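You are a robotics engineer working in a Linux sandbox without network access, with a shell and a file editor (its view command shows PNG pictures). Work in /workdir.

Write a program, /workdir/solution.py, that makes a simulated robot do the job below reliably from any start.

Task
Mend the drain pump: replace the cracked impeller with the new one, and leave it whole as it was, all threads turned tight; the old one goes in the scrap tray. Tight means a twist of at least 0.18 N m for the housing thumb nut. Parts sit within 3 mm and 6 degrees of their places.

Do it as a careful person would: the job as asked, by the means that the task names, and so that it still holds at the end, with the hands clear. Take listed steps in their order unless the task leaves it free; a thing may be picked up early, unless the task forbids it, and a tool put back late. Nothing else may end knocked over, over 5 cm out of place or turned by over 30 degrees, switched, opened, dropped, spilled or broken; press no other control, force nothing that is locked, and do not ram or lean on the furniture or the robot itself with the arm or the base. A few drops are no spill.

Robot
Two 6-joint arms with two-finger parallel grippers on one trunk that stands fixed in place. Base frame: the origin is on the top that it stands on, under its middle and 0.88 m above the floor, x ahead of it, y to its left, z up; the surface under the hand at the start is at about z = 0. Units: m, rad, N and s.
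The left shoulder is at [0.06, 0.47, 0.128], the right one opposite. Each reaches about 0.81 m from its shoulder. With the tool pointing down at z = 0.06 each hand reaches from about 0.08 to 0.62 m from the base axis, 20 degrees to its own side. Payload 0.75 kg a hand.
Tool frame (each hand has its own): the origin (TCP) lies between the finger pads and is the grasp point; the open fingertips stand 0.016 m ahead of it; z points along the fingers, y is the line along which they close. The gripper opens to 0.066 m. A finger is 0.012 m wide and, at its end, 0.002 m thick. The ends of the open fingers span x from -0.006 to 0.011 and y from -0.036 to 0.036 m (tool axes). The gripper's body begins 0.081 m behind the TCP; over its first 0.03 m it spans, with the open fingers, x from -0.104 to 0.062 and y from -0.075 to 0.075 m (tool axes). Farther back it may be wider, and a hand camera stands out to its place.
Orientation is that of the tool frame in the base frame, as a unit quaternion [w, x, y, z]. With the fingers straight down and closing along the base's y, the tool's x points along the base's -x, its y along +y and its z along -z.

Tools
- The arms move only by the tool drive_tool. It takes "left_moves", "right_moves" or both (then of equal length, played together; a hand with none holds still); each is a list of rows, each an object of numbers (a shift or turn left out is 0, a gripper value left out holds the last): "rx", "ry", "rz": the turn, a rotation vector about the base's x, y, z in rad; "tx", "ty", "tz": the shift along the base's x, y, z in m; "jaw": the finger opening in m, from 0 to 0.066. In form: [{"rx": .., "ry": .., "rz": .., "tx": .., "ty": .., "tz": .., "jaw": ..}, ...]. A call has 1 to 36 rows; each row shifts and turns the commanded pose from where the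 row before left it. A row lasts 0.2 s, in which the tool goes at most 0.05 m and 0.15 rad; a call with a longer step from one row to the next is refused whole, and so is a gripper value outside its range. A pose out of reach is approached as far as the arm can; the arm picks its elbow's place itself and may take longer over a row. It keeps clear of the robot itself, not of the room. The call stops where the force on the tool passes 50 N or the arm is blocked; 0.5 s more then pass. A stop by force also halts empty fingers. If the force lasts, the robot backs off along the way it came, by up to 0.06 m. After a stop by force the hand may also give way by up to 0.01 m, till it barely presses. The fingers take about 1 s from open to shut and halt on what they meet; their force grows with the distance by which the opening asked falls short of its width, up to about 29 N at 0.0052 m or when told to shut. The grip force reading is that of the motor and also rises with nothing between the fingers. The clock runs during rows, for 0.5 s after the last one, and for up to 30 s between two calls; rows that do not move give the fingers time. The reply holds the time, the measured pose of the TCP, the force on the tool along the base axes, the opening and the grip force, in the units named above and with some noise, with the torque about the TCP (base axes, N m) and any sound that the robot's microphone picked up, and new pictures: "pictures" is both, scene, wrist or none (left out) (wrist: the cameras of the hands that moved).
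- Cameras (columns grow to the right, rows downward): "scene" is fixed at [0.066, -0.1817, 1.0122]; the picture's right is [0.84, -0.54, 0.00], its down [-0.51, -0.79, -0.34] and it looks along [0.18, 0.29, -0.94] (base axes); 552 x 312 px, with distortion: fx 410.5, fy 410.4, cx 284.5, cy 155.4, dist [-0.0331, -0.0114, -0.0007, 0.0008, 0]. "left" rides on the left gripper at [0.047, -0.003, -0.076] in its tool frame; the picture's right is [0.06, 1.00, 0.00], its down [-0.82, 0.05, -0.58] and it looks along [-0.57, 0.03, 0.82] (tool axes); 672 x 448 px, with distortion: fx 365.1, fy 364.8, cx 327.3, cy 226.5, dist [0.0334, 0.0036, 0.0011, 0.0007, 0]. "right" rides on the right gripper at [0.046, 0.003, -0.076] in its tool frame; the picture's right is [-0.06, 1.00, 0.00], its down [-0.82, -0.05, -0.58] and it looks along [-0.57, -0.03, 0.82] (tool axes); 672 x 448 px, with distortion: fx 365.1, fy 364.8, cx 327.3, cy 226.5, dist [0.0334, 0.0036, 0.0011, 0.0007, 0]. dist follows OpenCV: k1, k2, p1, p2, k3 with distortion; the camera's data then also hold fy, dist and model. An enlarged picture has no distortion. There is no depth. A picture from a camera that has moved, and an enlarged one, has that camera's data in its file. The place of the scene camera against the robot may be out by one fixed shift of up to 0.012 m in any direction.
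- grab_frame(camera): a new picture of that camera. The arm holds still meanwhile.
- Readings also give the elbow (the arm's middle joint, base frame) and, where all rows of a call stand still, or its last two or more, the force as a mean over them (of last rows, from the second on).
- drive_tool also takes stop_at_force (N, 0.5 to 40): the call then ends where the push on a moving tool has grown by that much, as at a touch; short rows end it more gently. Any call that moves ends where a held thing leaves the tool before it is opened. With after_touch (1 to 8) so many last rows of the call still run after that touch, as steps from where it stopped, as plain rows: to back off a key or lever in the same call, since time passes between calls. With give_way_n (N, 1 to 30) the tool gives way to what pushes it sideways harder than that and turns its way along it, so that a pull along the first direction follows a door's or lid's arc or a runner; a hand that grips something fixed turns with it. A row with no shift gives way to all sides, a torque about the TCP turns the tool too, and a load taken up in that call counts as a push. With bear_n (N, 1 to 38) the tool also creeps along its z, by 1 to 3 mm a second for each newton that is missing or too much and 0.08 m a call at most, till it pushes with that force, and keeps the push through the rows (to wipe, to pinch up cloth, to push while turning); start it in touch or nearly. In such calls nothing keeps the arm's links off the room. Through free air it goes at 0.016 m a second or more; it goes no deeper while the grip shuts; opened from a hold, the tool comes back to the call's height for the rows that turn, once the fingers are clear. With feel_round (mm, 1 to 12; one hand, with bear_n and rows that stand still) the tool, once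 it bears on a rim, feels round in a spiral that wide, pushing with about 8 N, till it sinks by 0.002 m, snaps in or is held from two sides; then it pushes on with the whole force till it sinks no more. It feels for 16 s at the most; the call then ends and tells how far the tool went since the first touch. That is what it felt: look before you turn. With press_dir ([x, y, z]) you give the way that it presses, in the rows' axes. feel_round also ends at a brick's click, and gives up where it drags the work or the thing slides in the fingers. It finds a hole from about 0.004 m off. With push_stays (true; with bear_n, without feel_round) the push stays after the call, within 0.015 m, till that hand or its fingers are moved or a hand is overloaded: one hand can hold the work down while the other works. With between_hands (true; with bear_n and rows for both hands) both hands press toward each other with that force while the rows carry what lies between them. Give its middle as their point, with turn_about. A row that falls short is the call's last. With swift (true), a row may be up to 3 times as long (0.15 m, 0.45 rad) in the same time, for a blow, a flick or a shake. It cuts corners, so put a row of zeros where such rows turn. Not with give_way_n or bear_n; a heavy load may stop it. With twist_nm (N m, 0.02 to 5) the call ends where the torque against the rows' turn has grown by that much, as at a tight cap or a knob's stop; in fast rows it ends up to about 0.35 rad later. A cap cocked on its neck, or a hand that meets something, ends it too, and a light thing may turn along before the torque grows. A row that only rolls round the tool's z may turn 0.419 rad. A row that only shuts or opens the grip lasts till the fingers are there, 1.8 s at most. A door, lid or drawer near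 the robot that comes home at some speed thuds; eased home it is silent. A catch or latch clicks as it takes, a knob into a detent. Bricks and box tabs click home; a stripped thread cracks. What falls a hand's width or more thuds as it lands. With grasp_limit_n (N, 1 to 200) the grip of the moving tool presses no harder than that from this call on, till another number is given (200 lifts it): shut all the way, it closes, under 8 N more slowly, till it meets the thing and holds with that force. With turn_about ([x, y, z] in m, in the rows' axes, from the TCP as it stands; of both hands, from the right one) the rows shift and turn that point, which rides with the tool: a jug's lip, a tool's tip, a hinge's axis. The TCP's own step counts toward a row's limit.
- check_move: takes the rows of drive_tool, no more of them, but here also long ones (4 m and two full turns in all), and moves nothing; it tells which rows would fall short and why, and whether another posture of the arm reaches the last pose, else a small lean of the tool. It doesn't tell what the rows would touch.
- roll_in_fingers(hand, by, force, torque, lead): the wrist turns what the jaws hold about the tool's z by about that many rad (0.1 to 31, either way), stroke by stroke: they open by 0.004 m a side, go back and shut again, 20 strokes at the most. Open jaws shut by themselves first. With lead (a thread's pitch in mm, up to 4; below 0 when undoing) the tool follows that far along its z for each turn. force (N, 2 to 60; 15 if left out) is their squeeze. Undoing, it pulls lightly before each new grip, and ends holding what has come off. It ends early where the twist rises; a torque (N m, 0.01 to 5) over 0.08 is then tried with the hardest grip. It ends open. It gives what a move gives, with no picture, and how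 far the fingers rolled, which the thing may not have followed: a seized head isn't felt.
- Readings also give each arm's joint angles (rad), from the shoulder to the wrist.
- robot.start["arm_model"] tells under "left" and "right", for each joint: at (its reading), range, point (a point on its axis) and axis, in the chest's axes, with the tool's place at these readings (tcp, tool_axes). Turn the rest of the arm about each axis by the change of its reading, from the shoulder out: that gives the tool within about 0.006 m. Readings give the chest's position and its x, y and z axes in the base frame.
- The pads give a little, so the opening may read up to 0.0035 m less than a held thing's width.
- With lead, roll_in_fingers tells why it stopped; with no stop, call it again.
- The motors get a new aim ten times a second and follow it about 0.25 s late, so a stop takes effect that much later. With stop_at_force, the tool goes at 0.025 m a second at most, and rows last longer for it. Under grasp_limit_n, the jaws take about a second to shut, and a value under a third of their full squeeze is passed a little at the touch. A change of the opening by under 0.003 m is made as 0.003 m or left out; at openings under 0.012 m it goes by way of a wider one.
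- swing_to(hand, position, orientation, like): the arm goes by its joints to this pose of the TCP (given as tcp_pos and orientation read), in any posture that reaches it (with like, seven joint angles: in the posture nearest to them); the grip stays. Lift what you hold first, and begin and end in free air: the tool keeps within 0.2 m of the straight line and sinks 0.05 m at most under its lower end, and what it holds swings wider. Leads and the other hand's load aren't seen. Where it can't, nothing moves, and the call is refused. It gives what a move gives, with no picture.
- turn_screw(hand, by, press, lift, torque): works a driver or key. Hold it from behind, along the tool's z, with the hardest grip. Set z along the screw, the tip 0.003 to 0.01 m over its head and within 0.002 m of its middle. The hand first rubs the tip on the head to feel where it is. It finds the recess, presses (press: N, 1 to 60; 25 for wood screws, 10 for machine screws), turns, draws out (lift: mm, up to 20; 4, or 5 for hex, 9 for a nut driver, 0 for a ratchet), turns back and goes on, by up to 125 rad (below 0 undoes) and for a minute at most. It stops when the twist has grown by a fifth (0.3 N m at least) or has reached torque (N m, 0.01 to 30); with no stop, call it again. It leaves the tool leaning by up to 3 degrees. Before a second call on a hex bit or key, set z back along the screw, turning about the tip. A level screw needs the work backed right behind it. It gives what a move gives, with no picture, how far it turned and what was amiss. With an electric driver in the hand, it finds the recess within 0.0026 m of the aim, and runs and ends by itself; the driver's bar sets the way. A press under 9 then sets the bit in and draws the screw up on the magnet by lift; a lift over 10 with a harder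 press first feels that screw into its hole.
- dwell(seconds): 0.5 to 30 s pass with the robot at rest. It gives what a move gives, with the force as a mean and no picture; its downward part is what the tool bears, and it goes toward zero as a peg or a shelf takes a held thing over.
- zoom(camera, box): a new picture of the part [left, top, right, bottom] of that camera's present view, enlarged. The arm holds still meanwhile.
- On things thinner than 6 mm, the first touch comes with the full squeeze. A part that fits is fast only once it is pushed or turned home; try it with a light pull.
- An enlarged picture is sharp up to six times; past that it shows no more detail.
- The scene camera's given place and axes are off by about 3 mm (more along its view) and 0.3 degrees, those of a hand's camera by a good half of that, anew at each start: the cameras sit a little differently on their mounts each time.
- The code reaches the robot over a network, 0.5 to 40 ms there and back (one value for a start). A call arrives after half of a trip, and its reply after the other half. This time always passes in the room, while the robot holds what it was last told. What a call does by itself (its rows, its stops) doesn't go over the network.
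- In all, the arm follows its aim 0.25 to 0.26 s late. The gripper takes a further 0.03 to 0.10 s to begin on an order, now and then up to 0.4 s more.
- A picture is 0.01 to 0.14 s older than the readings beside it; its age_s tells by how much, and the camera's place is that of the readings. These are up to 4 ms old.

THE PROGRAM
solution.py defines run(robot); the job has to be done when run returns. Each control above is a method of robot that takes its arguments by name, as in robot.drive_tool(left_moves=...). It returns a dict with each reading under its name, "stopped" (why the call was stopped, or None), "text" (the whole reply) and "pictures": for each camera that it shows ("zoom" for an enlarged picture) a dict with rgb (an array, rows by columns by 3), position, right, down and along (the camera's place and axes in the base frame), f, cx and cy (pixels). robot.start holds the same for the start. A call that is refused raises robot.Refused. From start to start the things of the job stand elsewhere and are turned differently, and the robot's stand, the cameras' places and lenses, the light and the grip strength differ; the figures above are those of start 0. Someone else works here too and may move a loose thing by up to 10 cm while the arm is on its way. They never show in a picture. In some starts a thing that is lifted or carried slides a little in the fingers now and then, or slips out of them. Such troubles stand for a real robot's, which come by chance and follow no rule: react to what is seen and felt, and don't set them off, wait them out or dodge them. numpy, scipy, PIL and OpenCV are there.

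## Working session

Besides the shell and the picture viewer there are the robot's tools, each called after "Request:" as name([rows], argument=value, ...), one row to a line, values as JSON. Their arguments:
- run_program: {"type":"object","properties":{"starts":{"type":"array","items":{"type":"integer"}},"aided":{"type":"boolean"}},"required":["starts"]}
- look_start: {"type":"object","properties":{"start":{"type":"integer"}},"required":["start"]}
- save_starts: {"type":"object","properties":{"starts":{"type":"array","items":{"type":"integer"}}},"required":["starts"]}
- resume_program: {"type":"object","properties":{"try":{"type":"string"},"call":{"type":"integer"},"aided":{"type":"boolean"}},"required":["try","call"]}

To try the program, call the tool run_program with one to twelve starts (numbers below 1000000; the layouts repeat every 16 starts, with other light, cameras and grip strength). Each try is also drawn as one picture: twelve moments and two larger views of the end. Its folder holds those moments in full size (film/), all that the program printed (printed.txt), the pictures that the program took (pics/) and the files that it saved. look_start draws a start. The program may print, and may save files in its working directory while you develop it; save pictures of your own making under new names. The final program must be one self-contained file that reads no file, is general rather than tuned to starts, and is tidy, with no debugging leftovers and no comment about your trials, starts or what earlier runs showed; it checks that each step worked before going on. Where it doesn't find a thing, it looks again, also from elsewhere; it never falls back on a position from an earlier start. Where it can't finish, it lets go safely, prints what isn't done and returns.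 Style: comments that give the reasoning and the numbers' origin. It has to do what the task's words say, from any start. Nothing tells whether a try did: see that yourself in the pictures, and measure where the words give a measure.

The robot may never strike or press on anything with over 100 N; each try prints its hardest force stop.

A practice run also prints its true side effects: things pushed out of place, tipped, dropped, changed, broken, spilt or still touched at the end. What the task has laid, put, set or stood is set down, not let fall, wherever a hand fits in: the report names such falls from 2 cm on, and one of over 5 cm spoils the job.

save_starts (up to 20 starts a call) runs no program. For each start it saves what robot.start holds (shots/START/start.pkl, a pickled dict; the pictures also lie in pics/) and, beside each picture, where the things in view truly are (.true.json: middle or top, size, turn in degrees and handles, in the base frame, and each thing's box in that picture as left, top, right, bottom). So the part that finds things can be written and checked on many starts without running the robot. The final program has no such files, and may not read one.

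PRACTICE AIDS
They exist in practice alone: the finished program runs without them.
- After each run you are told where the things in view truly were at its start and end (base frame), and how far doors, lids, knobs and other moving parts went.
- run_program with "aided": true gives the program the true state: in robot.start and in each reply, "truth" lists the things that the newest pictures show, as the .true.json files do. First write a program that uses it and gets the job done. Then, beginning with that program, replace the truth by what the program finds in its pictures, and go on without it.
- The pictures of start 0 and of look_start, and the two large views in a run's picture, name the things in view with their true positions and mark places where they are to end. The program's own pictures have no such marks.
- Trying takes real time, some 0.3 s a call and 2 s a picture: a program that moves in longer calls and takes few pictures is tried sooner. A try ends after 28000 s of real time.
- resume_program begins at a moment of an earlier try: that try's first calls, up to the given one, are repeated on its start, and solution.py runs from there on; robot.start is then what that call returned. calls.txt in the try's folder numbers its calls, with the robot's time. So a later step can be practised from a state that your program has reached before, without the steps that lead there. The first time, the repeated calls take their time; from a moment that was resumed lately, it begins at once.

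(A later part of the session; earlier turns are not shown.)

```bash
cd /workdir && cat src/f_job.py
```

```text
# ------------------------------------------------------------------------------------------ job

# Points all over the lower side of a hand, in the tool frame: half open fingers, camera and body.
HAND = np.vstack([
    *(np.linspace(finger[0], finger[3:], 8).reshape(-1, 3) for hull in FINGER_HULLS
      for finger in on_fingers(hull, 0.04)),
    *on_fingers(FINGER_HULLS[1], 0.04),
    *(np.mgrid[x0:x1:20, -y:y + 1:25, z:z + 1].reshape(3, -1).T * MM
      for x0, x1, y, z in ((30, 71, 25, -66), (-100, 61, 75, -81)))])
# A nut is turned up to TIGHT (N m). Slippery pads may not get that far; ENOUGH is the 0.18 asked
# for, with a margin of more than twice the error of its measurement.
TIGHT, ENOUGH = 0.28, 0.235
FIRM, LIGHT = 15 * MM, 22.2 * MM  # openings that squeeze a nut with about 27 N and 12 N
FREE = 4.5 * MM  # a nut that stands higher over its seat is off its thread, which ends at 5.9 mm
NEAR = 2 * MM  # from here down a nut is turned by feel, as the gap seen can be out by 1 mm
# Where to try a part on its pin: twice as seen, then in rings as wide apart as its play allows.
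SEEK = [(radius * MM * np.cos(angle), radius * MM * np.sin(angle))
        for radius, count in ((0, 2), (1.1, 6), (2.2, 10)) for angle in np.arange(count) * 2 * np.pi / count]


class Repair(Bench):
    """The steps of the job. Each checks its result, and raises Setback if it has to be done again."""

    # Choosing how to hold a part

    def effort(self, arm, part, hand):
        """How awkward a pose of the hand is: far out, turned far, or close to other things."""
        room = min(min(prism.heights(apply(inv(thing.pose) @ hand, HAND)).max(1).min()
                       for prism in (MOTOR if thing is self.pump else thing.model) if prism.solid)
                   for thing in (self.pump, self.tray, *self.parts) if thing is not part and not thing.fitted
                   or thing is self.housing is not part)
        outward = heading(hand[:3, 3] - arm.pivots[1])
        return (10 * max(arm.stretch(hand) - 0.48, 0) + 0.2 * abs(wrapped(heading(-hand[:, 0]) - outward))
                + 100 * max(0.02 - room, 0))

    def plan(self, part, goals):
        """The best arm to take a part to one of these poses and the hand's pose at either end, or None."""
        def best_hand(arm, lean, places):
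            hands = []
            for T in places:
                if self.on_pump(part, T):
                    hand = self.pump_hand(arm, part, T, lean)
                    hands.append((10 * max(arm.stretch(hand) - 0.48, 0), hand))
                else:
                    spread = 180 if part.period < np.pi else 0
                    for yaw in range(-spread, spread + 1, 20):
                        hand = T @ hand_at((0, 0, part.tips), (part.facing or 0) + yaw * DEG, lean)
                        hands.append((self.effort(arm, part, hand), hand))
            return next((entry for entry in sorted(hands, key=lambda entry: entry[0])
                         if arm.reaches(entry[1]) and arm.reaches(shift(z=0.04) @ entry[1])),
                        (np.inf, None))

        plans = []
        dislike = 30 if part is self.housing else 2  # a leaning hand hardly sees past the housing
        for arm, lean in itertools.product(self.arms, np.array([0, -15, 15, -30, 30]) * DEG):
            (cost, grasp), (more, hand) = (best_hand(arm, lean, p) for p in ([part.pose], goals))
            plans.append((cost + more + dislike * abs(lean), arm, grasp, hand))
        cost, *plan = min(plans, key=lambda entry: entry[0])
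        return plan if cost < np.inf else None

    def nearer_arm(self, part):
        """The arm that works better at a part's seat. For a nut, the one on its side is favoured."""
        return min(self.arms, key=lambda arm: arm.stretch(self.pump_hand(arm, part, self.pump.pose @ part.seat))
                   - 0.06 * arm.side * np.sign(part.seat[1, 3]))

    def free_spots(self, part, near):
        """Poses near a point at which a part can be put down, with bare, even bench all round it."""
        rotation = self.pump.pose[:3, :3]
        corners = 20 + (part.corners @ rotation.T / CELL).round().astype(np.int32)[:, [1, 0]]
        footprint = cv2.fillConvexPoly(np.zeros((41, 41), np.uint8), cv2.convexHull(corners), 1)
        # 0.1 m inside the border, a part is still within sight and reach after it has been moved.
        distance = np.pad(norm(CELLS - near, axis=2)[20:-20, 20:-20], 20, constant_values=np.inf)
        for count, _ in enumerate(self.look_round(near)):
            room = cv2.distanceTransform(np.pad(self.bare, 1).astype(np.uint8), cv2.DIST_L2, 5)[1:-1, 1:-1] * CELL
            for thing in (self.pump, self.tray, *self.parts):
                room = np.minimum(room, norm(CELLS - thing.pose[:2, 3], axis=2) - thing.radius - 0.02)
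            spare = cv2.erode(room, footprint)
            good = (spare > 5 * MM) & (distance < 0.15 + 0.02 * count)
            spots = []
            for spot in CELLS[good][np.argsort((0.3 * distance - np.minimum(spare, 0.04))[good])]:
                if len(spots) < 3 and all(norm(spot - other) > 0.05 for other in spots):
                    spots.append(spot)
            if count > 0 and spots:
                return [pose(rotation, (*spot, self.board)) for spot in spots]
        raise GiveUp(f"there is no room to put the {part.name} aside")

    # Handling

    def track(self, arm, part):
        """Measure where a loose part is now."""
        if not any(self.recognise(arm, part, [part.pose], span) for span in (8 * MM, 40 * MM)):
            part.lost = True
            raise Setback(f"the {part.name} is not where it was")

    def approach(self, arm, part, grasp):
        """Bring the open fingers round a part, steering by sight."""
        lever = grasp[:3, 3] - apply(part.pose, part.tips * UP)

        def aim(back):
            if part.fitted:
                self.sight_pump(arm)
            else:
                self.track(arm, part)
            return pose(grasp[:3, :3], apply(part.pose, part.tips * UP) + lever) @ shift(z=-back)

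        self.travel(arm, grasp @ shift(z=-0.04), part.width + 18 * MM)
        arm.steer(lambda: aim(0.025), 3 * MM)
        arm.steer(lambda: aim(0), MM)

    def sight_held(self, arm):
        """Measure how the part sits in the fingers; it may slide in them at any time."""
        part = arm.held
        if not any(self.recognise(arm, part, [arm.pose @ arm.hold], span) for span in (4 * MM, 15 * MM)):
            raise Setback(f"the {part.name} is not clearly seen in the fingers")
        arm.hold = inv(arm.pose) @ part.pose

    def pick_up(self, part, goals):
        """Lift a part that is to go to one of these poses. Returns the arm and the hand's pose there."""
        plan = self.plan(part, goals)
        if not plan:
            raise GiveUp(f"no hand can carry the {part.name} from where it is")
        arm, grasp, hand = plan
        self.approach(arm, part, grasp)
        arm.grip(part)
        arm.rest = arm.pose
        if not arm.pull(30 * MM if part.model is IMPELLER else 10 * MM):  # an impeller takes up to 20 N
            raise Setback(f"the {part.name} does not come off")
        if part is self.old and part.fitted:  # the motor stands loose, so see that it has stayed
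            error = arm.error
            self.sight_pump(arm)
            if arm.off(arm.rest)[2] > -12 * MM:
                arm.error = error
                raise Setback(f"the motor rises with the {part.name}")
        if part.fitted:
            part.fitted, arm.rest = False, hand
        return arm, hand

    def fetch(self, part, goal):
        """Pick up a part for its goal. If it has strayed to the far side, bring it between the arms first."""
        if not part.fitted and not self.plan(part, [goal]):
            self.put_aside(part, np.array([0.33, 0.0]))
        return self.pick_up(part, [goal])

    def put_aside(self, part, near):
        arm, arm.rest = self.pick_up(part, self.free_spots(part, near))
        self.set_down(arm)
        self.track(arm, part)

    def set_down(self, arm):
        """Set the held part down by touch: it may meet the tray's floor, the board or the table."""
        if norm(arm.off(arm.rest)[:3]) > 20 * MM:
            self.travel(arm, shift(z=20 * MM) @ arm.rest)
        if not arm.lower(shift(z=-30 * MM) @ arm.rest):
            raise Setback(f"the {arm.held.name} meets no ground")
        arm.release()
        arm.go(arm.pose @ shift(z=-0.05))

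    def let_go(self):
        """Empty the hand safely after a step has gone wrong."""
        if self.busy.held:
            self.set_down(self.busy)
        else:
            self.busy.release()

    # Turning the nuts

    def reach_nut(self, nut):
        """Bring the fingers of the nearer hand round a nut on its stud."""
        arm = self.nearer_arm(nut)
        self.approach(arm, nut, self.pump_hand(arm, nut, nut.pose))
        return arm

    def gap(self, arm, nut):
        """Centre the hand on a nut's stud, and measure how high the nut stands over its seat."""
        def aim():  # at this height, the fingertips have hold of the knurl all along the thread
            self.sight_pump(arm)
            return self.pump.pose @ hand_at((0, nut.seat[1, 3], 15.5 * MM), nut.facing) @ shift(x=MM)

        arm.steer(aim, 1.3 * MM)
        self.track(arm, nut)
        seat = self.pump.pose @ nut.seat
        nut.pose = upright(pose(nut.pose[:3, :3], (*seat[:2, 3], nut.pose[2, 3])))
        return nut.pose[2, 3] - seat[2, 3]

    def spin(self, arm, nut, way):
        """Run a nut up its thread to the end (way 1) or down to near its seat (-1). Returns its gap.

        The fingers can swing 21 degrees each way without touching the housing, so eight strokes
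        make about 0.9 turns, or mm. Two such rounds without headway mark the end. Going down, the
        grip is light, so that it slips on a nut that jams.
        """
        gaps = [self.gap(arm, nut)]
        swing = 21 * DEG * way * np.sign(arm.axes[5, 2])
        while len(gaps) < 3 or np.ptp(gaps[-3:]) > 0.6 * MM:
            if way < 0 and gaps[-1] < NEAR or len(gaps) > 16:
                break
            rows, middle = arm.slack(), arm.command[5]
            for _ in range(8):
                rows += arm.roll_to(middle - swing) + [{"jaw": FIRM if way > 0 else LIGHT}]
                rows += arm.roll_to(middle + swing) + [{}, {"jaw": nut.width + 8 * MM}]
            arm.drive(rows + arm.roll_to(middle))
            gaps.append(self.gap(arm, nut))
        return gaps[-1]

    def torque_stroke(self, arm, nut):
        """One firm stroke in steps, up to TIGHT at most. Returns the highest torque that the nut took.

        On its seat a nut takes 0.014 N m more with each degree, so the steps then get short. The
        torque read is the motor's, so what a step takes with open fingers is subtracted.
        """
        way, middle = -np.sign(arm.axes[5, 2]) * DEG, arm.command[5]
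        angle, torques = -18, [0.0, 0.0]
        arm.drive(arm.roll_to(middle - 21 * way) + [{}] + arm.roll_to(middle + angle * way) + [{}])
        idle = abs(arm.mean_twist())
        arm.drive([{"jaw": FIRM}])
        while angle < 21 and np.mean(torques[-2:]) < TIGHT:
            angle = min(angle + (10 if angle > -18 and torques[-1] < 0.09 else 2), 21)
            arm.drive(arm.roll_to(middle + angle * way))
            torques.append(arm.twist - idle)  # read at once: it fades as the pads creep
        arm.drive([{"jaw": nut.width + 8 * MM}] + arm.roll_to(middle))
        return np.convolve(torques, [0.5, 0.5]).max()

    # The steps

    def survey(self, _):
        """See that all is at hand before anything is taken apart."""
        self.find_pump()
        self.find(self.tray, apply(self.pump.pose, (0, -0.2, 0)))
        self.find(self.new, apply(self.pump.pose, (0.05, 0.15, 0)))

    def take_off(self, part):
        """Take a nut or the housing off the pump, and put it aside."""
        if part.fitted and part in self.nuts and self.spin(self.reach_nut(part), part, 1) < FREE:
            raise Setback(f"the {part.name} does not come loose")
        # The nuts go beside the pump, which leaves the larger room farther out for the housing.
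        ahead = 0.15 if part is self.housing else 0.0
        self.put_aside(part, self.pump.pose[:2, 3] + (ahead, 0.26 * self.nearer_arm(part).side))

    def scrap(self, part):
        """Lay a part in the middle of the tray."""
        tray = self.tray
        self.find(tray, tray.pose[:3, 3])
        place = upright(tray.pose) @ shift(z=4 * MM)
        arm, hand = self.fetch(part, place)
        self.travel(arm, hand @ shift(x=0.03, z=-0.1))  # from here, the tray's whole rim is in view
        if not self.recognise(arm, tray, [tray.pose], 0.02):
            self.find(tray, tray.pose[:3, 3])
        arm.rest = shift(*(tray.pose - place)[:2, 3]) @ hand
        self.set_down(arm)
        if not self.in_tray(arm, part):
            part.lost = True
            raise Setback(f"the {part.name} is not in the tray")

    def in_tray(self, arm, part):
        return self.recognise(arm, part, [upright(self.tray.pose) @ shift(z=4 * MM)], 25 * MM)

    def keep_scrapped(self, part):
        """Make sure at the end that a scrapped part is still in the tray."""
        if not self.in_tray(self.find(self.tray, self.tray.pose[:3, 3]), part):
            self.find_again(part)
            self.scrap(part)

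    def put_on(self, part):
        """Lower a part over its pin, or pins, until it is home or, if a nut, at its thread."""
        part.fitted = False  # even if it has fallen on its pin, it is fitted anew
        seat, is_nut = self.pump.pose @ part.seat, part in self.nuts
        pin = (SHAFT_TOP if part is self.new else STUD_TOP) - part.seat[2, 3]
        arm, hand = self.fetch(part, seat)
        if part is self.housing:
            arm.error = arm.error_at_pump
        self.sight_held(arm)
        yaw = heading((inv(seat) @ hand @ arm.hold)[:, 0])
        seat = seat @ turn(z=yaw - wrapped(yaw, part.period))

        def over(height, x=0.0, y=0.0):
            return shift(x, y, height) @ seat @ inv(arm.hold)

        def aim(*place):
            self.sight_pump(arm)
            return over(*place)

        def height():
            self.sight_held(arm)
            return -arm.off(aim(0))[2]

        self.travel(arm, over(pin + 25 * MM))
        arm.steer(lambda: aim(pin + 15 * MM), 3 * MM)
        self.sight_held(arm)
        arm.sounds = ""
        for x, y in SEEK:
            arm.steer(lambda: aim(pin + 4 * MM, x, y), (0.8 if is_nut else 0.4) * MM)
            arm.lower(over(pin - 6 * MM, x, y), WRIST_AND_LIFT)
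            gap = height()
            if gap < pin - (1.4 if is_nut else 3.5) * MM:  # a nut sinks by 3.3 mm only
                break
            arm.go(over(pin + 5 * MM), touching=True)
        else:
            raise Setback(f"the {part.name} does not go on")
        if not is_nut:
            arm.lower(over(-4 * MM))
            if part is self.new and height() < 4.5 * MM:  # its last 2 mm take up to 28 N
                for depth in np.arange(8, 44, 4) * MM:
                    if "snap" not in arm.sounds and arm.push < 38:
                        arm.go(over(-depth), touching=True)
            arm.drive(arm.slack())
            gap = height()
            if gap > (1.3 if part is self.new and "snap" not in arm.sounds else 4.5) * MM:
                raise Setback(f"the {part.name} stands {gap / MM:.1f} mm over its seat")
        arm.release()
        part.fitted, part.pose = True, shift(z=gap) @ seat
        arm.go(arm.pose @ shift(z=-0.03))

    def fasten(self, nut):
        """Put a nut on its stud, run it down and turn it tight."""
        if not nut.fitted:
            self.put_on(nut)
        arm = self.reach_nut(nut)
        gap = self.spin(arm, nut, -1)
        if gap > FREE:  # it has not caught the thread, and has to be set on anew
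            self.take_off(nut)
        if gap > NEAR:
            raise Setback(f"the {nut.name} does not run down its thread")
        torques = [0.0]
        while min(torques[-2:]) < ENOUGH:  # the second stroke confirms the first, with a new grip
            if len(torques) > 40:  # four turns
                raise Setback(f"the {nut.name} does not get tight")
            if len(torques) % 7 == 0:
                self.gap(arm, nut)
            torques.append(self.torque_stroke(arm, nut))
        print(f"The {nut.name} is down to {self.gap(arm, nut) / MM:.1f} mm and took {torques[-1]:.2f} N m.")

    def attempt(self, step, part):
        """Do a step. After a setback, empty the hand, find what has gone astray, and start it over."""
        trouble = None
        for _ in range(6):
            try:
                if trouble:
                    self.let_go()
                for thing in (self.pump, part):
                    if thing.lost:
                        self.find_again(thing)
                return step(part)
            except Setback as setback:
                trouble = str(setback)
                print(f"Setback: {trouble}.")
        raise GiveUp(trouble)

    def steps(self):
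        """The job, as a list of what to do to which part, and how to say so."""
        return [(self.survey, self.pump, "look over"),
                *((self.take_off, part, "take off") for part in (*self.nuts, self.housing)),
                (self.scrap, self.old, "scrap"),
                *((self.put_on, part, "put on") for part in (self.new, self.housing)),
                *((self.fasten, nut, "fasten") for nut in self.nuts),
                (self.keep_scrapped, self.old, "check the tray for")]


def run(robot):
    job = Repair(robot)
    to_do = job.steps()
    try:
        while to_do:
            job.attempt(*to_do[0][:2])
            to_do.pop(0)
        print("The pump is mended.")
    except (GiveUp, robot.Refused) as why:
        print(f"Given up: {why}. Not done:", "; ".join(f"{verb} the {part.name}" for _, part, verb in to_do))
    for _ in range(3):
        try:
            job.let_go()
            return job.withdraw(job.busy)
        except (Setback, robot.Refused) as why:
            print(f"The hand is not yet clear: {why}.")
```

```bash
cd /workdir && cat build.py go.py ed.py lg.sh dev/off.py; ls dev; cat dev/shim.py 2>/dev/null; cat /tmp/tq.py
```

```text
import sys,glob
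s='\n'.join(open(f).read() for f in sorted(glob.glob('/workdir/src/*.py'))).rstrip()+'\n'
open('/workdir/dev/core.py','w').write(s)
if len(sys.argv)>1: s+=open('/workdir/dev/shim.py').read()+open(sys.argv[1]).read()
open('/workdir/solution.py','w').write(s)
compile(s,'solution.py','exec'); print(len(s.splitlines()),'lines')
# usage: go.py run_dir step [new_step [patch]] -> builds solution.py to resume at that checkpoint
import sys,re,subprocess
s=open('/workdir/dev/t_all.py').read()
if len(sys.argv)>1:
    run,step=sys.argv[1:3]
    n=re.findall(r'\[(\d+) \d+\] ## CHECKPOINT %s '%step,open(f'/workdir/runs/{run}/log.txt').read())[0]
    s=s.replace('STATE=None; FROM=0',f'STATE="/workdir/runs/{run}/state_{n}.pkl"; FROM={sys.argv[3] if len(sys.argv)>3 else step}'); print('call',n)
    if len(sys.argv)>4: s=s.replace('#PATCH',sys.argv[4])
open('/tmp/t_run.py','w').write(s); subprocess.run(['python3','/workdir/build.py','/tmp/t_run.py'])
def sub(f,a,b,n=1):
    p='/workdir/'+(f if '/' in f else 'src/'+f); s=open(p).read()
    assert s.count(a)>=1 and (n==0 or s.count(a)==n),(f,s.count(a),a[:80])
    open(p,'w').write(s.replace(a,b))
def block(f,start,end,new):
    p='/workdir/'+(f if '/' in f else 'src/'+f); s=open(p).read()
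    assert s.count(start)==1,(f,s.count(start),start)
    i=s.index(start); j=s.index(end,i+1) if end else len(s)
    open(p,'w').write(s[:i]+new+s[j:])
#!/bin/bash
# lg.sh run from to [pattern]
awk -F'[][ ]' -v a=$2 -v b=$3 '$2>=a && $2<=b' /workdir/runs/$1/log.txt | grep -E "${4:-.}" | sed -e "s/ | dq.*//" -e "s/ [0-9.]*s$//" -e "s/  */ /g" -e "s/housing thumb //g" | cut -c1-${5:-170}
import sys; sys.path.insert(0,'/workdir/dev')
exec(open('/workdir/dev/core.py').read())
import pickle,glob,time,re
_src=open('/workdir/dev/shim.py').read()
exec(_src[_src.index('def overlay'):_src.index('_fit = fit')]); exec(_src[_src.index('def show('):_src.index('class _Robot')])
np.set_printoptions(suppress=True,linewidth=200,precision=3)
def lv(run,n=None):
    f=run if n is None else glob.glob(f'/workdir/runs/{run}/v{n:03d}.pkl')[0]
    d=pickle.load(open(f,'rb')); p=dict(d['pic']); p['rgb']=cv2.imdecode(p['rgb'],-1)
    v=View(p); v.T=d['T']; v.mask=np.unpackbits(d['mask'])[:v.mask.size].reshape(v.mask.shape); v.d=d; v.rgb=p['rgb']; v.file=f
    return v
def views(pat,name,lo=0):
    for f in sorted(glob.glob(f'/workdir/runs/{pat}/v*.pkl')):
        d=pickle.load(open(f,'rb'))
        if d.get('name')==name and d['score']>lo: yield lv(f)
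def tune(vs,make,x0,steps,rounds=2):
    x=list(x0); Ts=[v.d['fitT'] for v in vs]
    def ev(x):
        m=make(*x); r=[refine(v,m(v) if callable(m) else m,T,False,(4,3,2,2)) for v,T in zip(vs,Ts)]; return np.mean([a for a,_ in r]),[T for _,T in r]
    best,Ts=ev(x); print('start',best)
    for _ in range(rounds):
        for i,s in enumerate(steps):
            for d in (s,-s):
                while s:
                    y=list(x); y[i]=round(y[i]+d,3); sc,T=ev(y)
                    if sc<=best+1e-4: break
                    x,best,Ts=y,sc,T
        print(x,best)
    return x,Ts
__pycache__
arm.py
core.py
fing.pkl
fing.py
fing2.py
fing3.py
fit0.py
idp.py
lay.py
lib.py
log.txt
nutfit.py
off.py
par.pkl
pf.py
reach.py
shim.py
t_all.py
t_survey.py
t_tq.py
top.py
trayfit.py
vis.py

# ======== DEV SHIM ========
import pickle, time, builtins, traceback, functools
np.set_printoptions(suppress=True, linewidth=220, precision=4)
_S = dict(n=0, t=0, truth={}, calls=0, robot=None)
def log(*a):
    with open('log.txt', 'a') as f: builtins.print(f"[{_S['calls']} {_S['t']:.0f}]", *a, file=f)
def print(*a):
    log('PRINT', *a); builtins.print(*a)
def show(x): return f'{(x[:3]*1000).round(1)} {np.degrees(x[3:]).round(1)}'
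def showT(T): return f'{(T[:3,3]*1000).round(1)} yaw {heading(T[:3,0])/DEG:.1f} tilt {tilt(T)/DEG:.1f}'
class _Robot:
    def __init__(s, r): s.r = r; s.start = r.start; s.Refused = r.Refused; s.note(r.start)
    def note(s, r):
        _S['t'] = r.get('time', _S['t'])
        h = ' '.join(l for l in r['text'].splitlines() if l.startswith('heard'))
        if h: log('##', h)
        if r.get('stopped'): log('## STOPPED', r['stopped'])
        if r.get('truth'):
            _S['truth'] = [t for t in r['truth'] if any(k in t['name'] for k in ('impeller', 'nut', 'p housing', 'motor', 'scrap tray'))]
    def __getattr__(s, k):
        f = getattr(s.r, k)
        def g(**kw):
            r = f(**kw); _S['calls'] += 1; s.note(r); return r
        return g
_vi = View.__init__
def _view_init(s, p):
    _vi(s, p); s.pic = p; s.truth = _S['truth']; _S['n'] += 1; s.n = _S['n']
View.__init__ = _view_init
def save_view(v, **extra):
    pic = dict(v.pic); pic['rgb'] = cv2.imencode('.png', np.ascontiguousarray(pic['rgb']))[1]
    pickle.dump(dict(pic=pic, T=v.T, mask=np.packbits(v.mask), truth=v.truth, **extra), open(f'v{v.n:03d}.pkl', 'wb'))
def overlay(v, model, T):
    im = np.clip((v.image / 16) ** 2 - 4, 0, 255).astype(np.uint8)[..., ::-1].copy()
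    im[v.mask == 0] = im[v.mask == 0] * 0.7 + np.array([40, 0, 0])
    if T is not None:
        px, ac = v.across(*outline(model, T, v.T[:3, 3])); ok = v.usable(px)
        if ok.sum():
            off, st = v.nearest_edges(px[ok], ac[ok], 2)
            for p, o, g in zip(px[ok], off, st):
                cv2.circle(im, tuple((p * 16).astype(int).tolist()), 14, (0, 255, 0) if abs(o) < 1 and g > 0 else (0, 0, 255), -1, cv2.LINE_AA, 4)
    return im
_fit = fit
def fit(view, model, guesses, level=False):
    t = time.process_time(); sc, T = _fit(view, model, guesses, level)
    name = {id(NUT): 'nut', id(HOUSING): 'housing', id(IMPELLER): 'imp', id(TRAY): 'tray'}.get(id(model), 'pump')
    log(f'  fit v{view.n:03d} {name} {sc:.2f}', showT(T), 'level' * level, f'{time.process_time()-t:.1f}s')
    save_view(view, name=name, fitT=T, guesses=guesses, score=sc, fitted=[p.fitted for p in _S['job'].parts])
    cv2.imwrite(f'v{view.n:03d}.jpg', overlay(view, model, T))
    return sc, T
def _wrap(cls, name, after=None, before=None):
    f = getattr(cls, name, None)
    if f is None: return
    @functools.wraps(f)
    def g(s, *a, **k):
        pre = before(s, *a, **k) if before else None
        r = f(s, *a, **k)
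        if after: after(s, r, pre, *a, **k)
        return r
    setattr(cls, name, g)
_wrap(Arm, 'go', before=lambda s, target, *a, **k: (s.off(target), s.q),
      after=lambda s, r, pre, target, joints=None, *a, **k: log('   go', s.name[0], joints or '', show(pre[0]), '->', show(s.off(target)), 'F', s.push, 'w', s.opening, '| dq', ((s.q-pre[1])*1e3).round(1), 'c-q', ((s.command-s.q)*1e3).round(1), 'leads', *(s.leads(s.q)*1e3).round(1), 'q', s.q.round(3), 'touch'*k.get('touching',0)))
_wrap(Arm, 'is_at', after=lambda s, *a: log('   err', s.name[0], show(s.error)))
_wrap(Arm, 'look', after=lambda s, v, *a, **k: save_view(v))
def truth(*keys): return [(t['name'], t['centre'], t['yaw'], t['tilt']) for t in _S['truth'] if any(k in t['name'] for k in keys)]
def checkpoint(job, tag):
    for a in job.arms: a.robot = None
    pickle.dump((job.__dict__, _S['calls'], _S['n']), open(f'state_{_S["calls"]}.pkl', 'wb')) if False else None
    st = dict(calls=_S['calls'], n=_S['n'], busy=job.busy.name,
              job={k: v for k, v in job.__dict__.items() if isinstance(v, (float, int, np.ndarray))},
              parts={p.name: {k: v for k, v in p.__dict__.items() if k in ('pose', 'fitted', 'lost')} for p in job.parts + [job.pump, job.tray]},
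              arms={a.name: {k: (v.name if k == 'held' and v else v) for k, v in a.__dict__.items() if k not in ('robot', 'lens')} for a in job.arms},
              lens={a.name: a.lens.pic for a in job.arms})
    pickle.dump(st, open(f'state_{_S["calls"]}.pkl', 'wb'))
    for a in job.arms: a.robot = _S['robot']
    log('## CHECKPOINT', tag)
def begin(robot, cls, state=None):
    _S['robot'] = robot = _Robot(robot)
    if state is None:
        _S['job'] = job = cls(robot); return job
    st = pickle.load(open(state, 'rb'))
    def init(s, robot, name):
        s.__dict__.update(st['arms'][name]); s.robot = robot; s.lens = View(st['lens'][name])
    Arm.__init__ = init
    _S['job'] = job = cls(robot); job.__dict__.update(st['job']); job.busy = getattr(job, st['busy'])
    for p in job.parts + [job.pump, job.tray]:
        p.__dict__.update(st['parts'][p.name])
        for a in job.arms:
            if isinstance(a.held, str) and a.held == p.name: a.held = p
    _S.update(calls=st['calls'], n=st['n'])
    return job
_wrap(Repair, 'gap', after=lambda s, r, pre, arm, part: log('## gap', part.name, round(r/MM, 2), truth(part.name[-7:])))
_wrap(Repair, 'plan', after=lambda s, r, pre, part, *a: log('## plan', part.name, r[0].name, *[f'{(T[:3,3]*1000).round()} yaw {heading(-T[:,0])/DEG:.0f} lean {180-tilt(T)/DEG:.0f} |' for T in r[1:3]]))
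_wrap(Repair, 'sight_held', after=lambda s, r, pre, arm: log('## hold', arm.held.name, showT(DOWN@arm.hold)))
_wrap(Arm, 'lower', after=lambda s, r, pre, target, *a, **k: log('## lower', r, show(s.off(target)), s.push))
_wrap(Repair, 'torque_stroke', before=lambda s, *a: _S.update(tw=[]), after=lambda s, r, pre, arm, part: log('## torque', round(r, 2), _S.pop('tw')))
_wrap(Arm, 'read', after=lambda s, *a: _S['tw'].append((s.twist, round(float((s.command[5] - s.q[5]) / DEG), 1))) if 'tw' in _S else None)
_wrap(Arm, 'grip', after=lambda s, r, pre, part: log('## grip', part.name, s.opening))
import re,sys,numpy as np,glob
for run in sys.argv[2:]:
    print(run); k=0
    for l in open(f'/workdir/runs/{run}/log.txt'):
        if 'CHECKPOINT' in l and 'fasten' in l: k=0; print('  --')
        if '## torque' in l:
            k+=1
            if k>int(sys.argv[1]): continue
            a=eval(l[l.index('[(',8):]); tw=np.array([x[0] for x in a])
            print('  ',l.split()[0],l.split()[4],' '.join(f'{100*x:2.0f}' for x in tw))
```

```bash
cd /workdir && cat dev/t_all.py; cat runs/027_start48/printed.txt; python3 /tmp/tq.py 60 027_start48 | cut -c1-170 | tail -55; ./lg.sh 027_start48 1100 2000 'STOPPED|heard|PRINT|gap|CHECK' 260
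```

```text
STATE=None; FROM=0
_Repair = Repair
_steps = Repair.steps
Repair.steps = lambda s: _steps(s)[FROM:]
def _before(s, step, part):
    checkpoint(s, f'{[(a, b) for a, b, _ in _steps(s)].index((step, part))} {step.__name__} {part.name}')
_wrap(Repair, 'attempt', before=_before)
_wrap(Repair, 'find', after=lambda s, r, pre, part, *a, **k: log('## found', part.name, showT(part.pose), truth(part.name[-7:])))
_run = run
def run(robot):
    global Repair
    job = begin(robot, _Repair, STATE)
    #PATCH
    Repair = lambda r: job
    try: _run(robot)
    except Exception: print(traceback.format_exc())
Setback: the right thumb nut slipped out.
Setback: the hand does not get to its place.
The left thumb nut is down to 0.3 mm and took 0.32 N m.
Setback: a stop (stopped in row 1 (right hand): the held thing left the tool; the commanded pose is now the measured one).
Setback: a stop (stopped in row 1 (right hand): the held thing left the tool; the commanded pose is now the measured one).
Setback: a stop (stopped in row 1 (right hand): the held thing left the tool; the commanded pose is now the measured one).
Setback: a stop (stopped in row 1 (right hand): the held thing left the tool; the commanded pose is now the measured one).
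Setback: a stop (stopped in row 1 (right hand): the held thing left the tool; the commanded pose is now the measured one).
Setback: a stop (stopped in row 1 (right hand): the held thing left the tool; the commanded pose is now the measured one).
Given up: a stop (stopped in row 1 (right hand): the held thing left the tool; the commanded pose is now the measured one). Not done: fasten the right thumb nut; check the tray for the cracked impeller
   [970 0.08  3  5  3  7  5 11 11 13 13  8 -4
   [981 0.08  6  5  6  8 -1 11 13  9 15 14 -11
   [994 0.28  6  8  7  5  8 13 22 24 24 29 32 37 -10
   [1012 0.32  8 10  4  6 10 33 34 33 28 32 30 26 23 24 31 37 40 -9
  --
   [1132 0.06  7  6  6  7 -3  9 15  8 11 13 -9
   [1143 0.07  5  3  8  7  2 13 13 10  7  9 -7
   [1154 0.03  9  8 10 11  8 11  8 13 12 13 -7
   [1165 0.04 10  9  7  9 -1 15 11 12 10 15 -7
   [1176 0.02  7 12 11 10 10 14  8 11 11 11 -7
   [1187 0.05  9 10  7 10  6 13 12 14 12 16 -12
   [1205 0.01 12 13 11 10  7 12 10 10  9 14 -9
   [1216 0.03  9  9 10  9 11  8 12 13  8  9 -6
   [1227 0.02  7  9 11 11  8  9 12 11  9  7 -8
   [1275 0.03 11  7  6 10  5 12 11 12 10 12 -6
   [1286 0.03 10  8  7  6 10  9 11 10  9 13 -7
   [1297 0.05  4  7  8  9 -1 10 11 13  9 10 -9
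   [1308 0.02  8 11 10 11 11 10 12 12 11 11 -7
   [1319 0.03 11 11  8  9 15 13 11 10 11 14 -8
   [1330 0.01 11 16 10 11  6 10  9 11 11 13 -11
   [1352 0.01  8 12 10 10  7  8  9  9  8 12 -5
   [1363 0.01  8  8  9 13 10 12  9  7  9 11 -8
   [1374 0.02 10 10 12  8 10 12 10 12 13 10 -7
   [1385 0.04  9  9  6  9  8 14 10 12 12 11 -11
   [1396 0.02 11  9  9  9 13 12 11 11  9 12 -8
   [1407 0.04  8 12  8 12  6 12 12 14 13 13 -9
   [1418 0.04  9 11  6  6  6 10 12 13 11  7 -4
   [1441 0.04 10 10  6  9 10 10 14 11 10 13 -10
   [1452 0.03  7  9 10  9  9 10 10 10 10 14 -7
   [1463 0.03  8 11 11  9 13 13 11 11 12 13 -7
   [1474 0.12 14 10  8 11  7 13 14 10  9 35 -6
   [1485 0.09  8 11  7  6 16 14 13 10 10 24 -11
   [1496 0.04  9  8 10  4 12 12  6 14  9 10 -6
   [1507 0.03 10 10 10  9 12  8 10  9 12 14 -9
   [1527 0.03 10 10 12  7 10 13 10 14 11  9 -10
   [1538 0.01  8  8  8 17  9 13 10 11 10 11 -6
   [1549 0.01 10  9 12 10 10 12  8 12  7  9 -8
   [1560 0.03  6 10 10  8  7 13 10  9 10 11 -9
   [1608 0.03  8  8  9  9  6  7 12 10  7 11 -7
   [1619 0.03 11 11 12  8  8 12 14  9 10  9 -5
   [1661 0.0  7 11 12 12  5 10 10  8 10  5 -6
   [1672 0.0  8  6 11 14  8 10  9  9  8 10 -8
   [1683 0.02  6  8  8  7  1 10  9  5  6  8 -14
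   [1694 0.0 12  4 11  9  9  7  8  7  9  9 -8
   [1705 0.02 10 10  7  6  0  6 10  9 11  7 -11
   [1716 0.01  7  8 11  9  8  9 10  8  9 10 -6
   [1738 0.05  7  5 10  9 10 13 13 12 11 14 -9
   [1749 0.02  9 10 10  8  8 12  4 13 10 10 -10
   [1808 0.04  8  7  9 13  8 12 14 10 14  8 -7
   [1819 0.02 10 10  7 10 15 10  9 13  8 11 -7
   [1830 0.04 12  9  8  8 -3 14 12 14  8 13 -8
   [1841 0.15  8 13  8  8 13 14  9 12 12 36 -7
   [1852 0.1  8  8 10  9 12 11 10 10 12 25 -6
   [1863 0.3 10  8 11  7 -7 13  9 13 14 64 -8
   [1880 0.03  7 10  6 11  3  7 13  8 11 13 -7
[1113 1530] ## gap right thumb nut 2.36 []
[1121 1552] ## gap right thumb nut 1.47 []
[1194 1617] ## gap right thumb nut 0.8 []
[1237 1658] ## STOPPED stopped in row 1 (right hand): the held thing left the tool; the commanded pose is now the measured one
[1238 1658] PRINT Setback: a stop (stopped in row 1 (right hand): the held thing left the tool; the commanded pose is now the measured one).
[1239 1659] ## STOPPED stopped in row 1 (right hand): the held thing left the tool; the commanded pose is now the measured one
[1240 1660] PRINT Setback: a stop (stopped in row 1 (right hand): the held thing left the tool; the commanded pose is now the measured one).
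[1264 1679] ## gap right thumb nut 0.43 []
[1341 1749] ## gap right thumb nut -0.31 []
[1430 1829] ## gap right thumb nut -1.0 []
[1516 1906] ## gap right thumb nut -1.8 []
[1569 1955] ## STOPPED stopped in row 1 (right hand): the held thing left the tool; the commanded pose is now the measured one
[1570 1956] PRINT Setback: a stop (stopped in row 1 (right hand): the held thing left the tool; the commanded pose is now the measured one).
[1597 1977] ## gap right thumb nut -2.36 []
[1628 2006] ## STOPPED stopped in row 1 (right hand): the held thing left the tool; the commanded pose is now the measured one
[1629 2007] PRINT Setback: a stop (stopped in row 1 (right hand): the held thing left the tool; the commanded pose is now the measured one).
[1650 2024] ## gap right thumb nut -2.6 []
[1727 2093] ## gap right thumb nut -2.6 []
[1757 2122] ## STOPPED stopped in row 1 (right hand): the held thing left the tool; the commanded pose is now the measured one
[1758 2123] PRINT Setback: a stop (stopped in row 1 (right hand): the held thing left the tool; the commanded pose is now the measured one).
[1797 2153] ## gap right thumb nut -2.86 []
[1869 2220] ## gap right thumb nut -3.47 []
[1888 2238] ## STOPPED stopped in row 1 (right hand): the held thing left the tool; the commanded pose is now the measured one
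[1889 2239] PRINT Setback: a stop (stopped in row 1 (right hand): the held thing left the tool; the commanded pose is now the measured one).
[1889 2239] PRINT Given up: a stop (stopped in row 1 (right hand): the held thing left the tool; the commanded pose is now the measured one). Not done: fasten the right thumb nut; check the tray for the cracked impeller
```

```bash
cd /workdir && cat runs/027_start56/printed.txt; ./lg.sh 027_start56 600 770 'STOPPED|heard|PRINT|CHECK|grip|plan|hold|fit.*housing' 200 | head -70; ls runs/027_start56 | head -20; ls runs/027_start56/film
```

```text
Setback: the new impeller is not where it was.
Setback: the housing slipped out.
Setback: a stop (stopped in row 1 (left hand): the held thing left the tool; the commanded pose is now the measured one).
Setback: the housing slipped out.
Given up: the housing is nowhere to be seen. Not done: put on the housing; fasten the left thumb nut; fasten the right thumb nut; check the tray for the cracked impeller
[612 924] ## hold new impeller [ -7.4 -0. -30.8] yaw 62.1 tilt 15.1
[619 930] ## hold new impeller [ -7.4 -0. -30.7] yaw 62.3 tilt 14.9
[623 934] ## heard: snap
[626 936] ## hold new impeller [ -7.8 -0.1 -30.7] yaw 62.5 tilt 16.7
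[631 940] ## CHECKPOINT 6 put_on housing
[631 940] ## plan housing left [394. 316. 54.] yaw 17 lean 0 | [273. 5. 149.] yaw 16 lean 0 |
[631 940] ## plan housing left [394. 316. 54.] yaw 17 lean 0 | [273. 5. 149.] yaw 16 lean 0 |
[638 950] fit v159 housing 0.92 [391.3 315.5 -5.4] yaw -1.2 tilt 1.0 
[641 953] fit v160 housing 0.86 [391.4 315.4 -5.5] yaw -1.2 tilt 1.0 
[642 953] fit v161 housing 0.85 [391.4 315.4 -5.5] yaw -1.2 tilt 1.0 
[645 956] fit v162 housing 0.88 [391.2 315.3 -5.3] yaw -1.3 tilt 1.1 
[646 958] ## grip housing 0.0302
[650 964] PRINT Setback: the housing slipped out.
[651 965] ## STOPPED stopped in row 1 (left hand): the held thing left the tool; the commanded pose is now the measured one
[652 966] PRINT Setback: a stop (stopped in row 1 (left hand): the held thing left the tool; the commanded pose is now the measured one).
[663 977] fit v164 housing 0.90 [392.9 316.4 -5.2] yaw 2.1 tilt 1.0 
[666 983] fit v165 housing 0.95 [392.2 315.5 -5.6] yaw 2.3 tilt 1.0 
[666 983] fit v165 housing 0.82 [392.2 315.5 -5.5] yaw -177.6 tilt 1.0 
[666 983] ## plan housing left [395. 316. 53.] yaw 20 lean 1 | [273. 5. 149.] yaw 16 lean 0 |
[666 983] ## plan housing left [395. 316. 53.] yaw 20 lean 1 | [273. 5. 149.] yaw 16 lean 0 |
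[671 989] fit v166 housing 0.92 [391.8 313.3 -5.3] yaw 2.7 tilt 0.9 
[674 991] fit v167 housing 0.87 [391.3 313.3 -5.2] yaw 2.7 tilt 0.9 
[675 991] fit v168 housing 0.87 [391.3 313.3 -5.2] yaw 2.7 tilt 0.9 
[679 995] fit v169 housing 0.90 [391.6 313.1 -5.2] yaw 2.6 tilt 1.1 
[682 998] fit v170 housing 0.87 [391.4 313. -5.2] yaw 2.6 tilt 1.1 
[683 999] ## grip housing 0.0302
[689 1005] fit v171 housing 0.90 [390. 313.9 18.6] yaw 2.6 tilt 0.7 
[689 1005] ## hold housing [ -3.4 0.2 -57.5] yaw -17.7 tilt 0.4
[690 1008] ## STOPPED stopped in row 5 (left hand): the held thing left the tool; the commanded pose is now the measured one
[691 1009] PRINT Setback: the housing slipped out.
[702 1020] fit v173 housing 0.19 [405.9 329.3 -1. ] yaw -148.7 tilt 1.6 
[703 1020] fit v174 housing 0.14 [312.1 498.9 55. ] yaw 7.8 tilt 22.5 
[707 1026] fit v176 housing 0.21 [424.6 328.3 -1. ] yaw 77.4 tilt 3.2 
[708 1026] fit v177 housing 0.15 [230.9 134.1 2.6] yaw 139.4 tilt 3.3 
[709 1026] fit v178 housing 0.20 [522. 205.3 5.1] yaw 177.3 tilt 2.2 
[710 1026] fit v179 housing 0.25 [549.2 271.2 8.5] yaw 172.9 tilt 3.5 
[714 1033] fit v181 housing 0.30 [285.2 83.5 93.8] yaw 87.8 tilt 3.8 
[715 1033] fit v182 housing 0.20 [361.3 83.9 -5.2] yaw -91.1 tilt 6.9 
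[716 1033] fit v183 housing 0.24 [538.8 144.2 13.9] yaw 173.0 tilt 0.8 
[717 1033] fit v184 housing 0.34 [460.9 78.2 19.2] yaw -92.1 tilt 6.7 
[721 1040] fit v186 housing 0.26 [279.9 86.5 12.5] yaw -96.3 tilt 1.7 
[722 1040] fit v187 housing 0.29 [558.8 139.6 2.8] yaw -93.5 tilt 4.6 
[723 1040] fit v188 housing 0.23 [549.6 44.8 13.7] yaw 165.9 tilt 5.1 
[724 1040] fit v189 housing 0.29 [519.8 422.1 20.3] yaw 126.1 tilt 6.1 
[728 1048] fit v191 housing 0.27 [280.5 -64.3 92.8] yaw -154.5 tilt 1.8 
[729 1048] fit v192 housing 0.34 [268.4 27.3 87.9] yaw -165.5 tilt 7.1 
[733 1054] fit v194 housing 0.41 [305.1 -6.7 6.8] yaw -88.6 tilt 3.0 
[734 1054] fit v195 housing 0.25 [559.4 135.2 5.5] yaw -91.4 tilt 6.1 
[735 1054] fit v196 housing 0.27 [562.2 -29.6 0.7] yaw 129.0 tilt 2.2 
[736 1054] fit v197 housing 0.21 [229. 51.8 11.6] yaw -145.7 tilt 1.7 
[742 1068] fit v199 housing 0.25 [550.4 -27.3 4.2] yaw -87.9 tilt 7.7 
[743 1068] fit v200 housing 0.28 [ 299.7 -125.9 10. ] yaw 89.6 tilt 4.5 
[744 1068] fit v201 housing 0.35 [265.6 -10.6 89.9] yaw -10.2 tilt 1.3 
[745 1068] fit v202 housing 0.29 [ 513.3 -182. 10.7] yaw 173.3 tilt 1.9 
[749 1075] fit v204 housing 0.28 [526.1 -26.3 17.2] yaw -118.1 tilt 4.7 
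[750 1075] fit v205 housing 0.29 [ 501.7 -181.4 6.4] yaw 178.5 tilt 1.3 
[751 1075] fit v206 housing 0.32 [ 247.1 -148.1 4.1] yaw 177.6 tilt 4.4 
[752 1075] fit v207 housing 0.38 [222.4 -25.1 93.7] yaw 88.3 tilt 6.0 
[756 1082] fit v209 housing 0.35 [ 292.9 -138.4 14.5] yaw 87.9 tilt 7.3 
[757 1082] fit v210 housing 0.18 [ 355.1 -196.3 1.9] yaw -82.2 tilt 4.9 
[758 1082] fit v211 housing 0.25 [293.8 -54.2 5.5] yaw -138.3 tilt 7.0 
[759 1082] fit v212 housing 0.18 [ 290.7 -286.4 20.1] yaw -91.9 tilt 3.4 
[763 1089] fit v214 housing 0.26 [ 243.2 -192. 9.3] yaw -100.4 tilt 3.2 
[764 1089] fit v215 housing 0.22 [ 394.9 -185.5 -85.9] yaw -88.8 tilt 12.6 
[765 1089] fit v216 housing 0.27 [ 505.5 -190.8 4.5] yaw -162.1 tilt 5.2 
[766 1089] fit v217 housing 0.15 [213.5 -57.6 13.8] yaw -169.7 tilt 2.7 
[766 1089] PRINT Given up: the housing is nowhere to be seen. Not done: put on the housing; fasten the left thumb nut; fasten the right thumb nut; check the tray for the cracked impeller
calls.txt
film
film.png
log.txt
pics
printed.txt
solution.py
state_0.pkl
state_193.pkl
state_376.pkl
state_39.pkl
state_437.pkl
state_500.pkl
state_631.pkl
v003.pkl
v004.jpg
v004.pkl
v005.jpg
v005.pkl
v006.jpg
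00_0s.png
01_41s.png
02_68s.png
03_111s.png
04_175s.png
05_248s.png
06_348s.png
07_442s.png
08_626s.png
09_856s.png
10_949s.png
11_1098s.png
```

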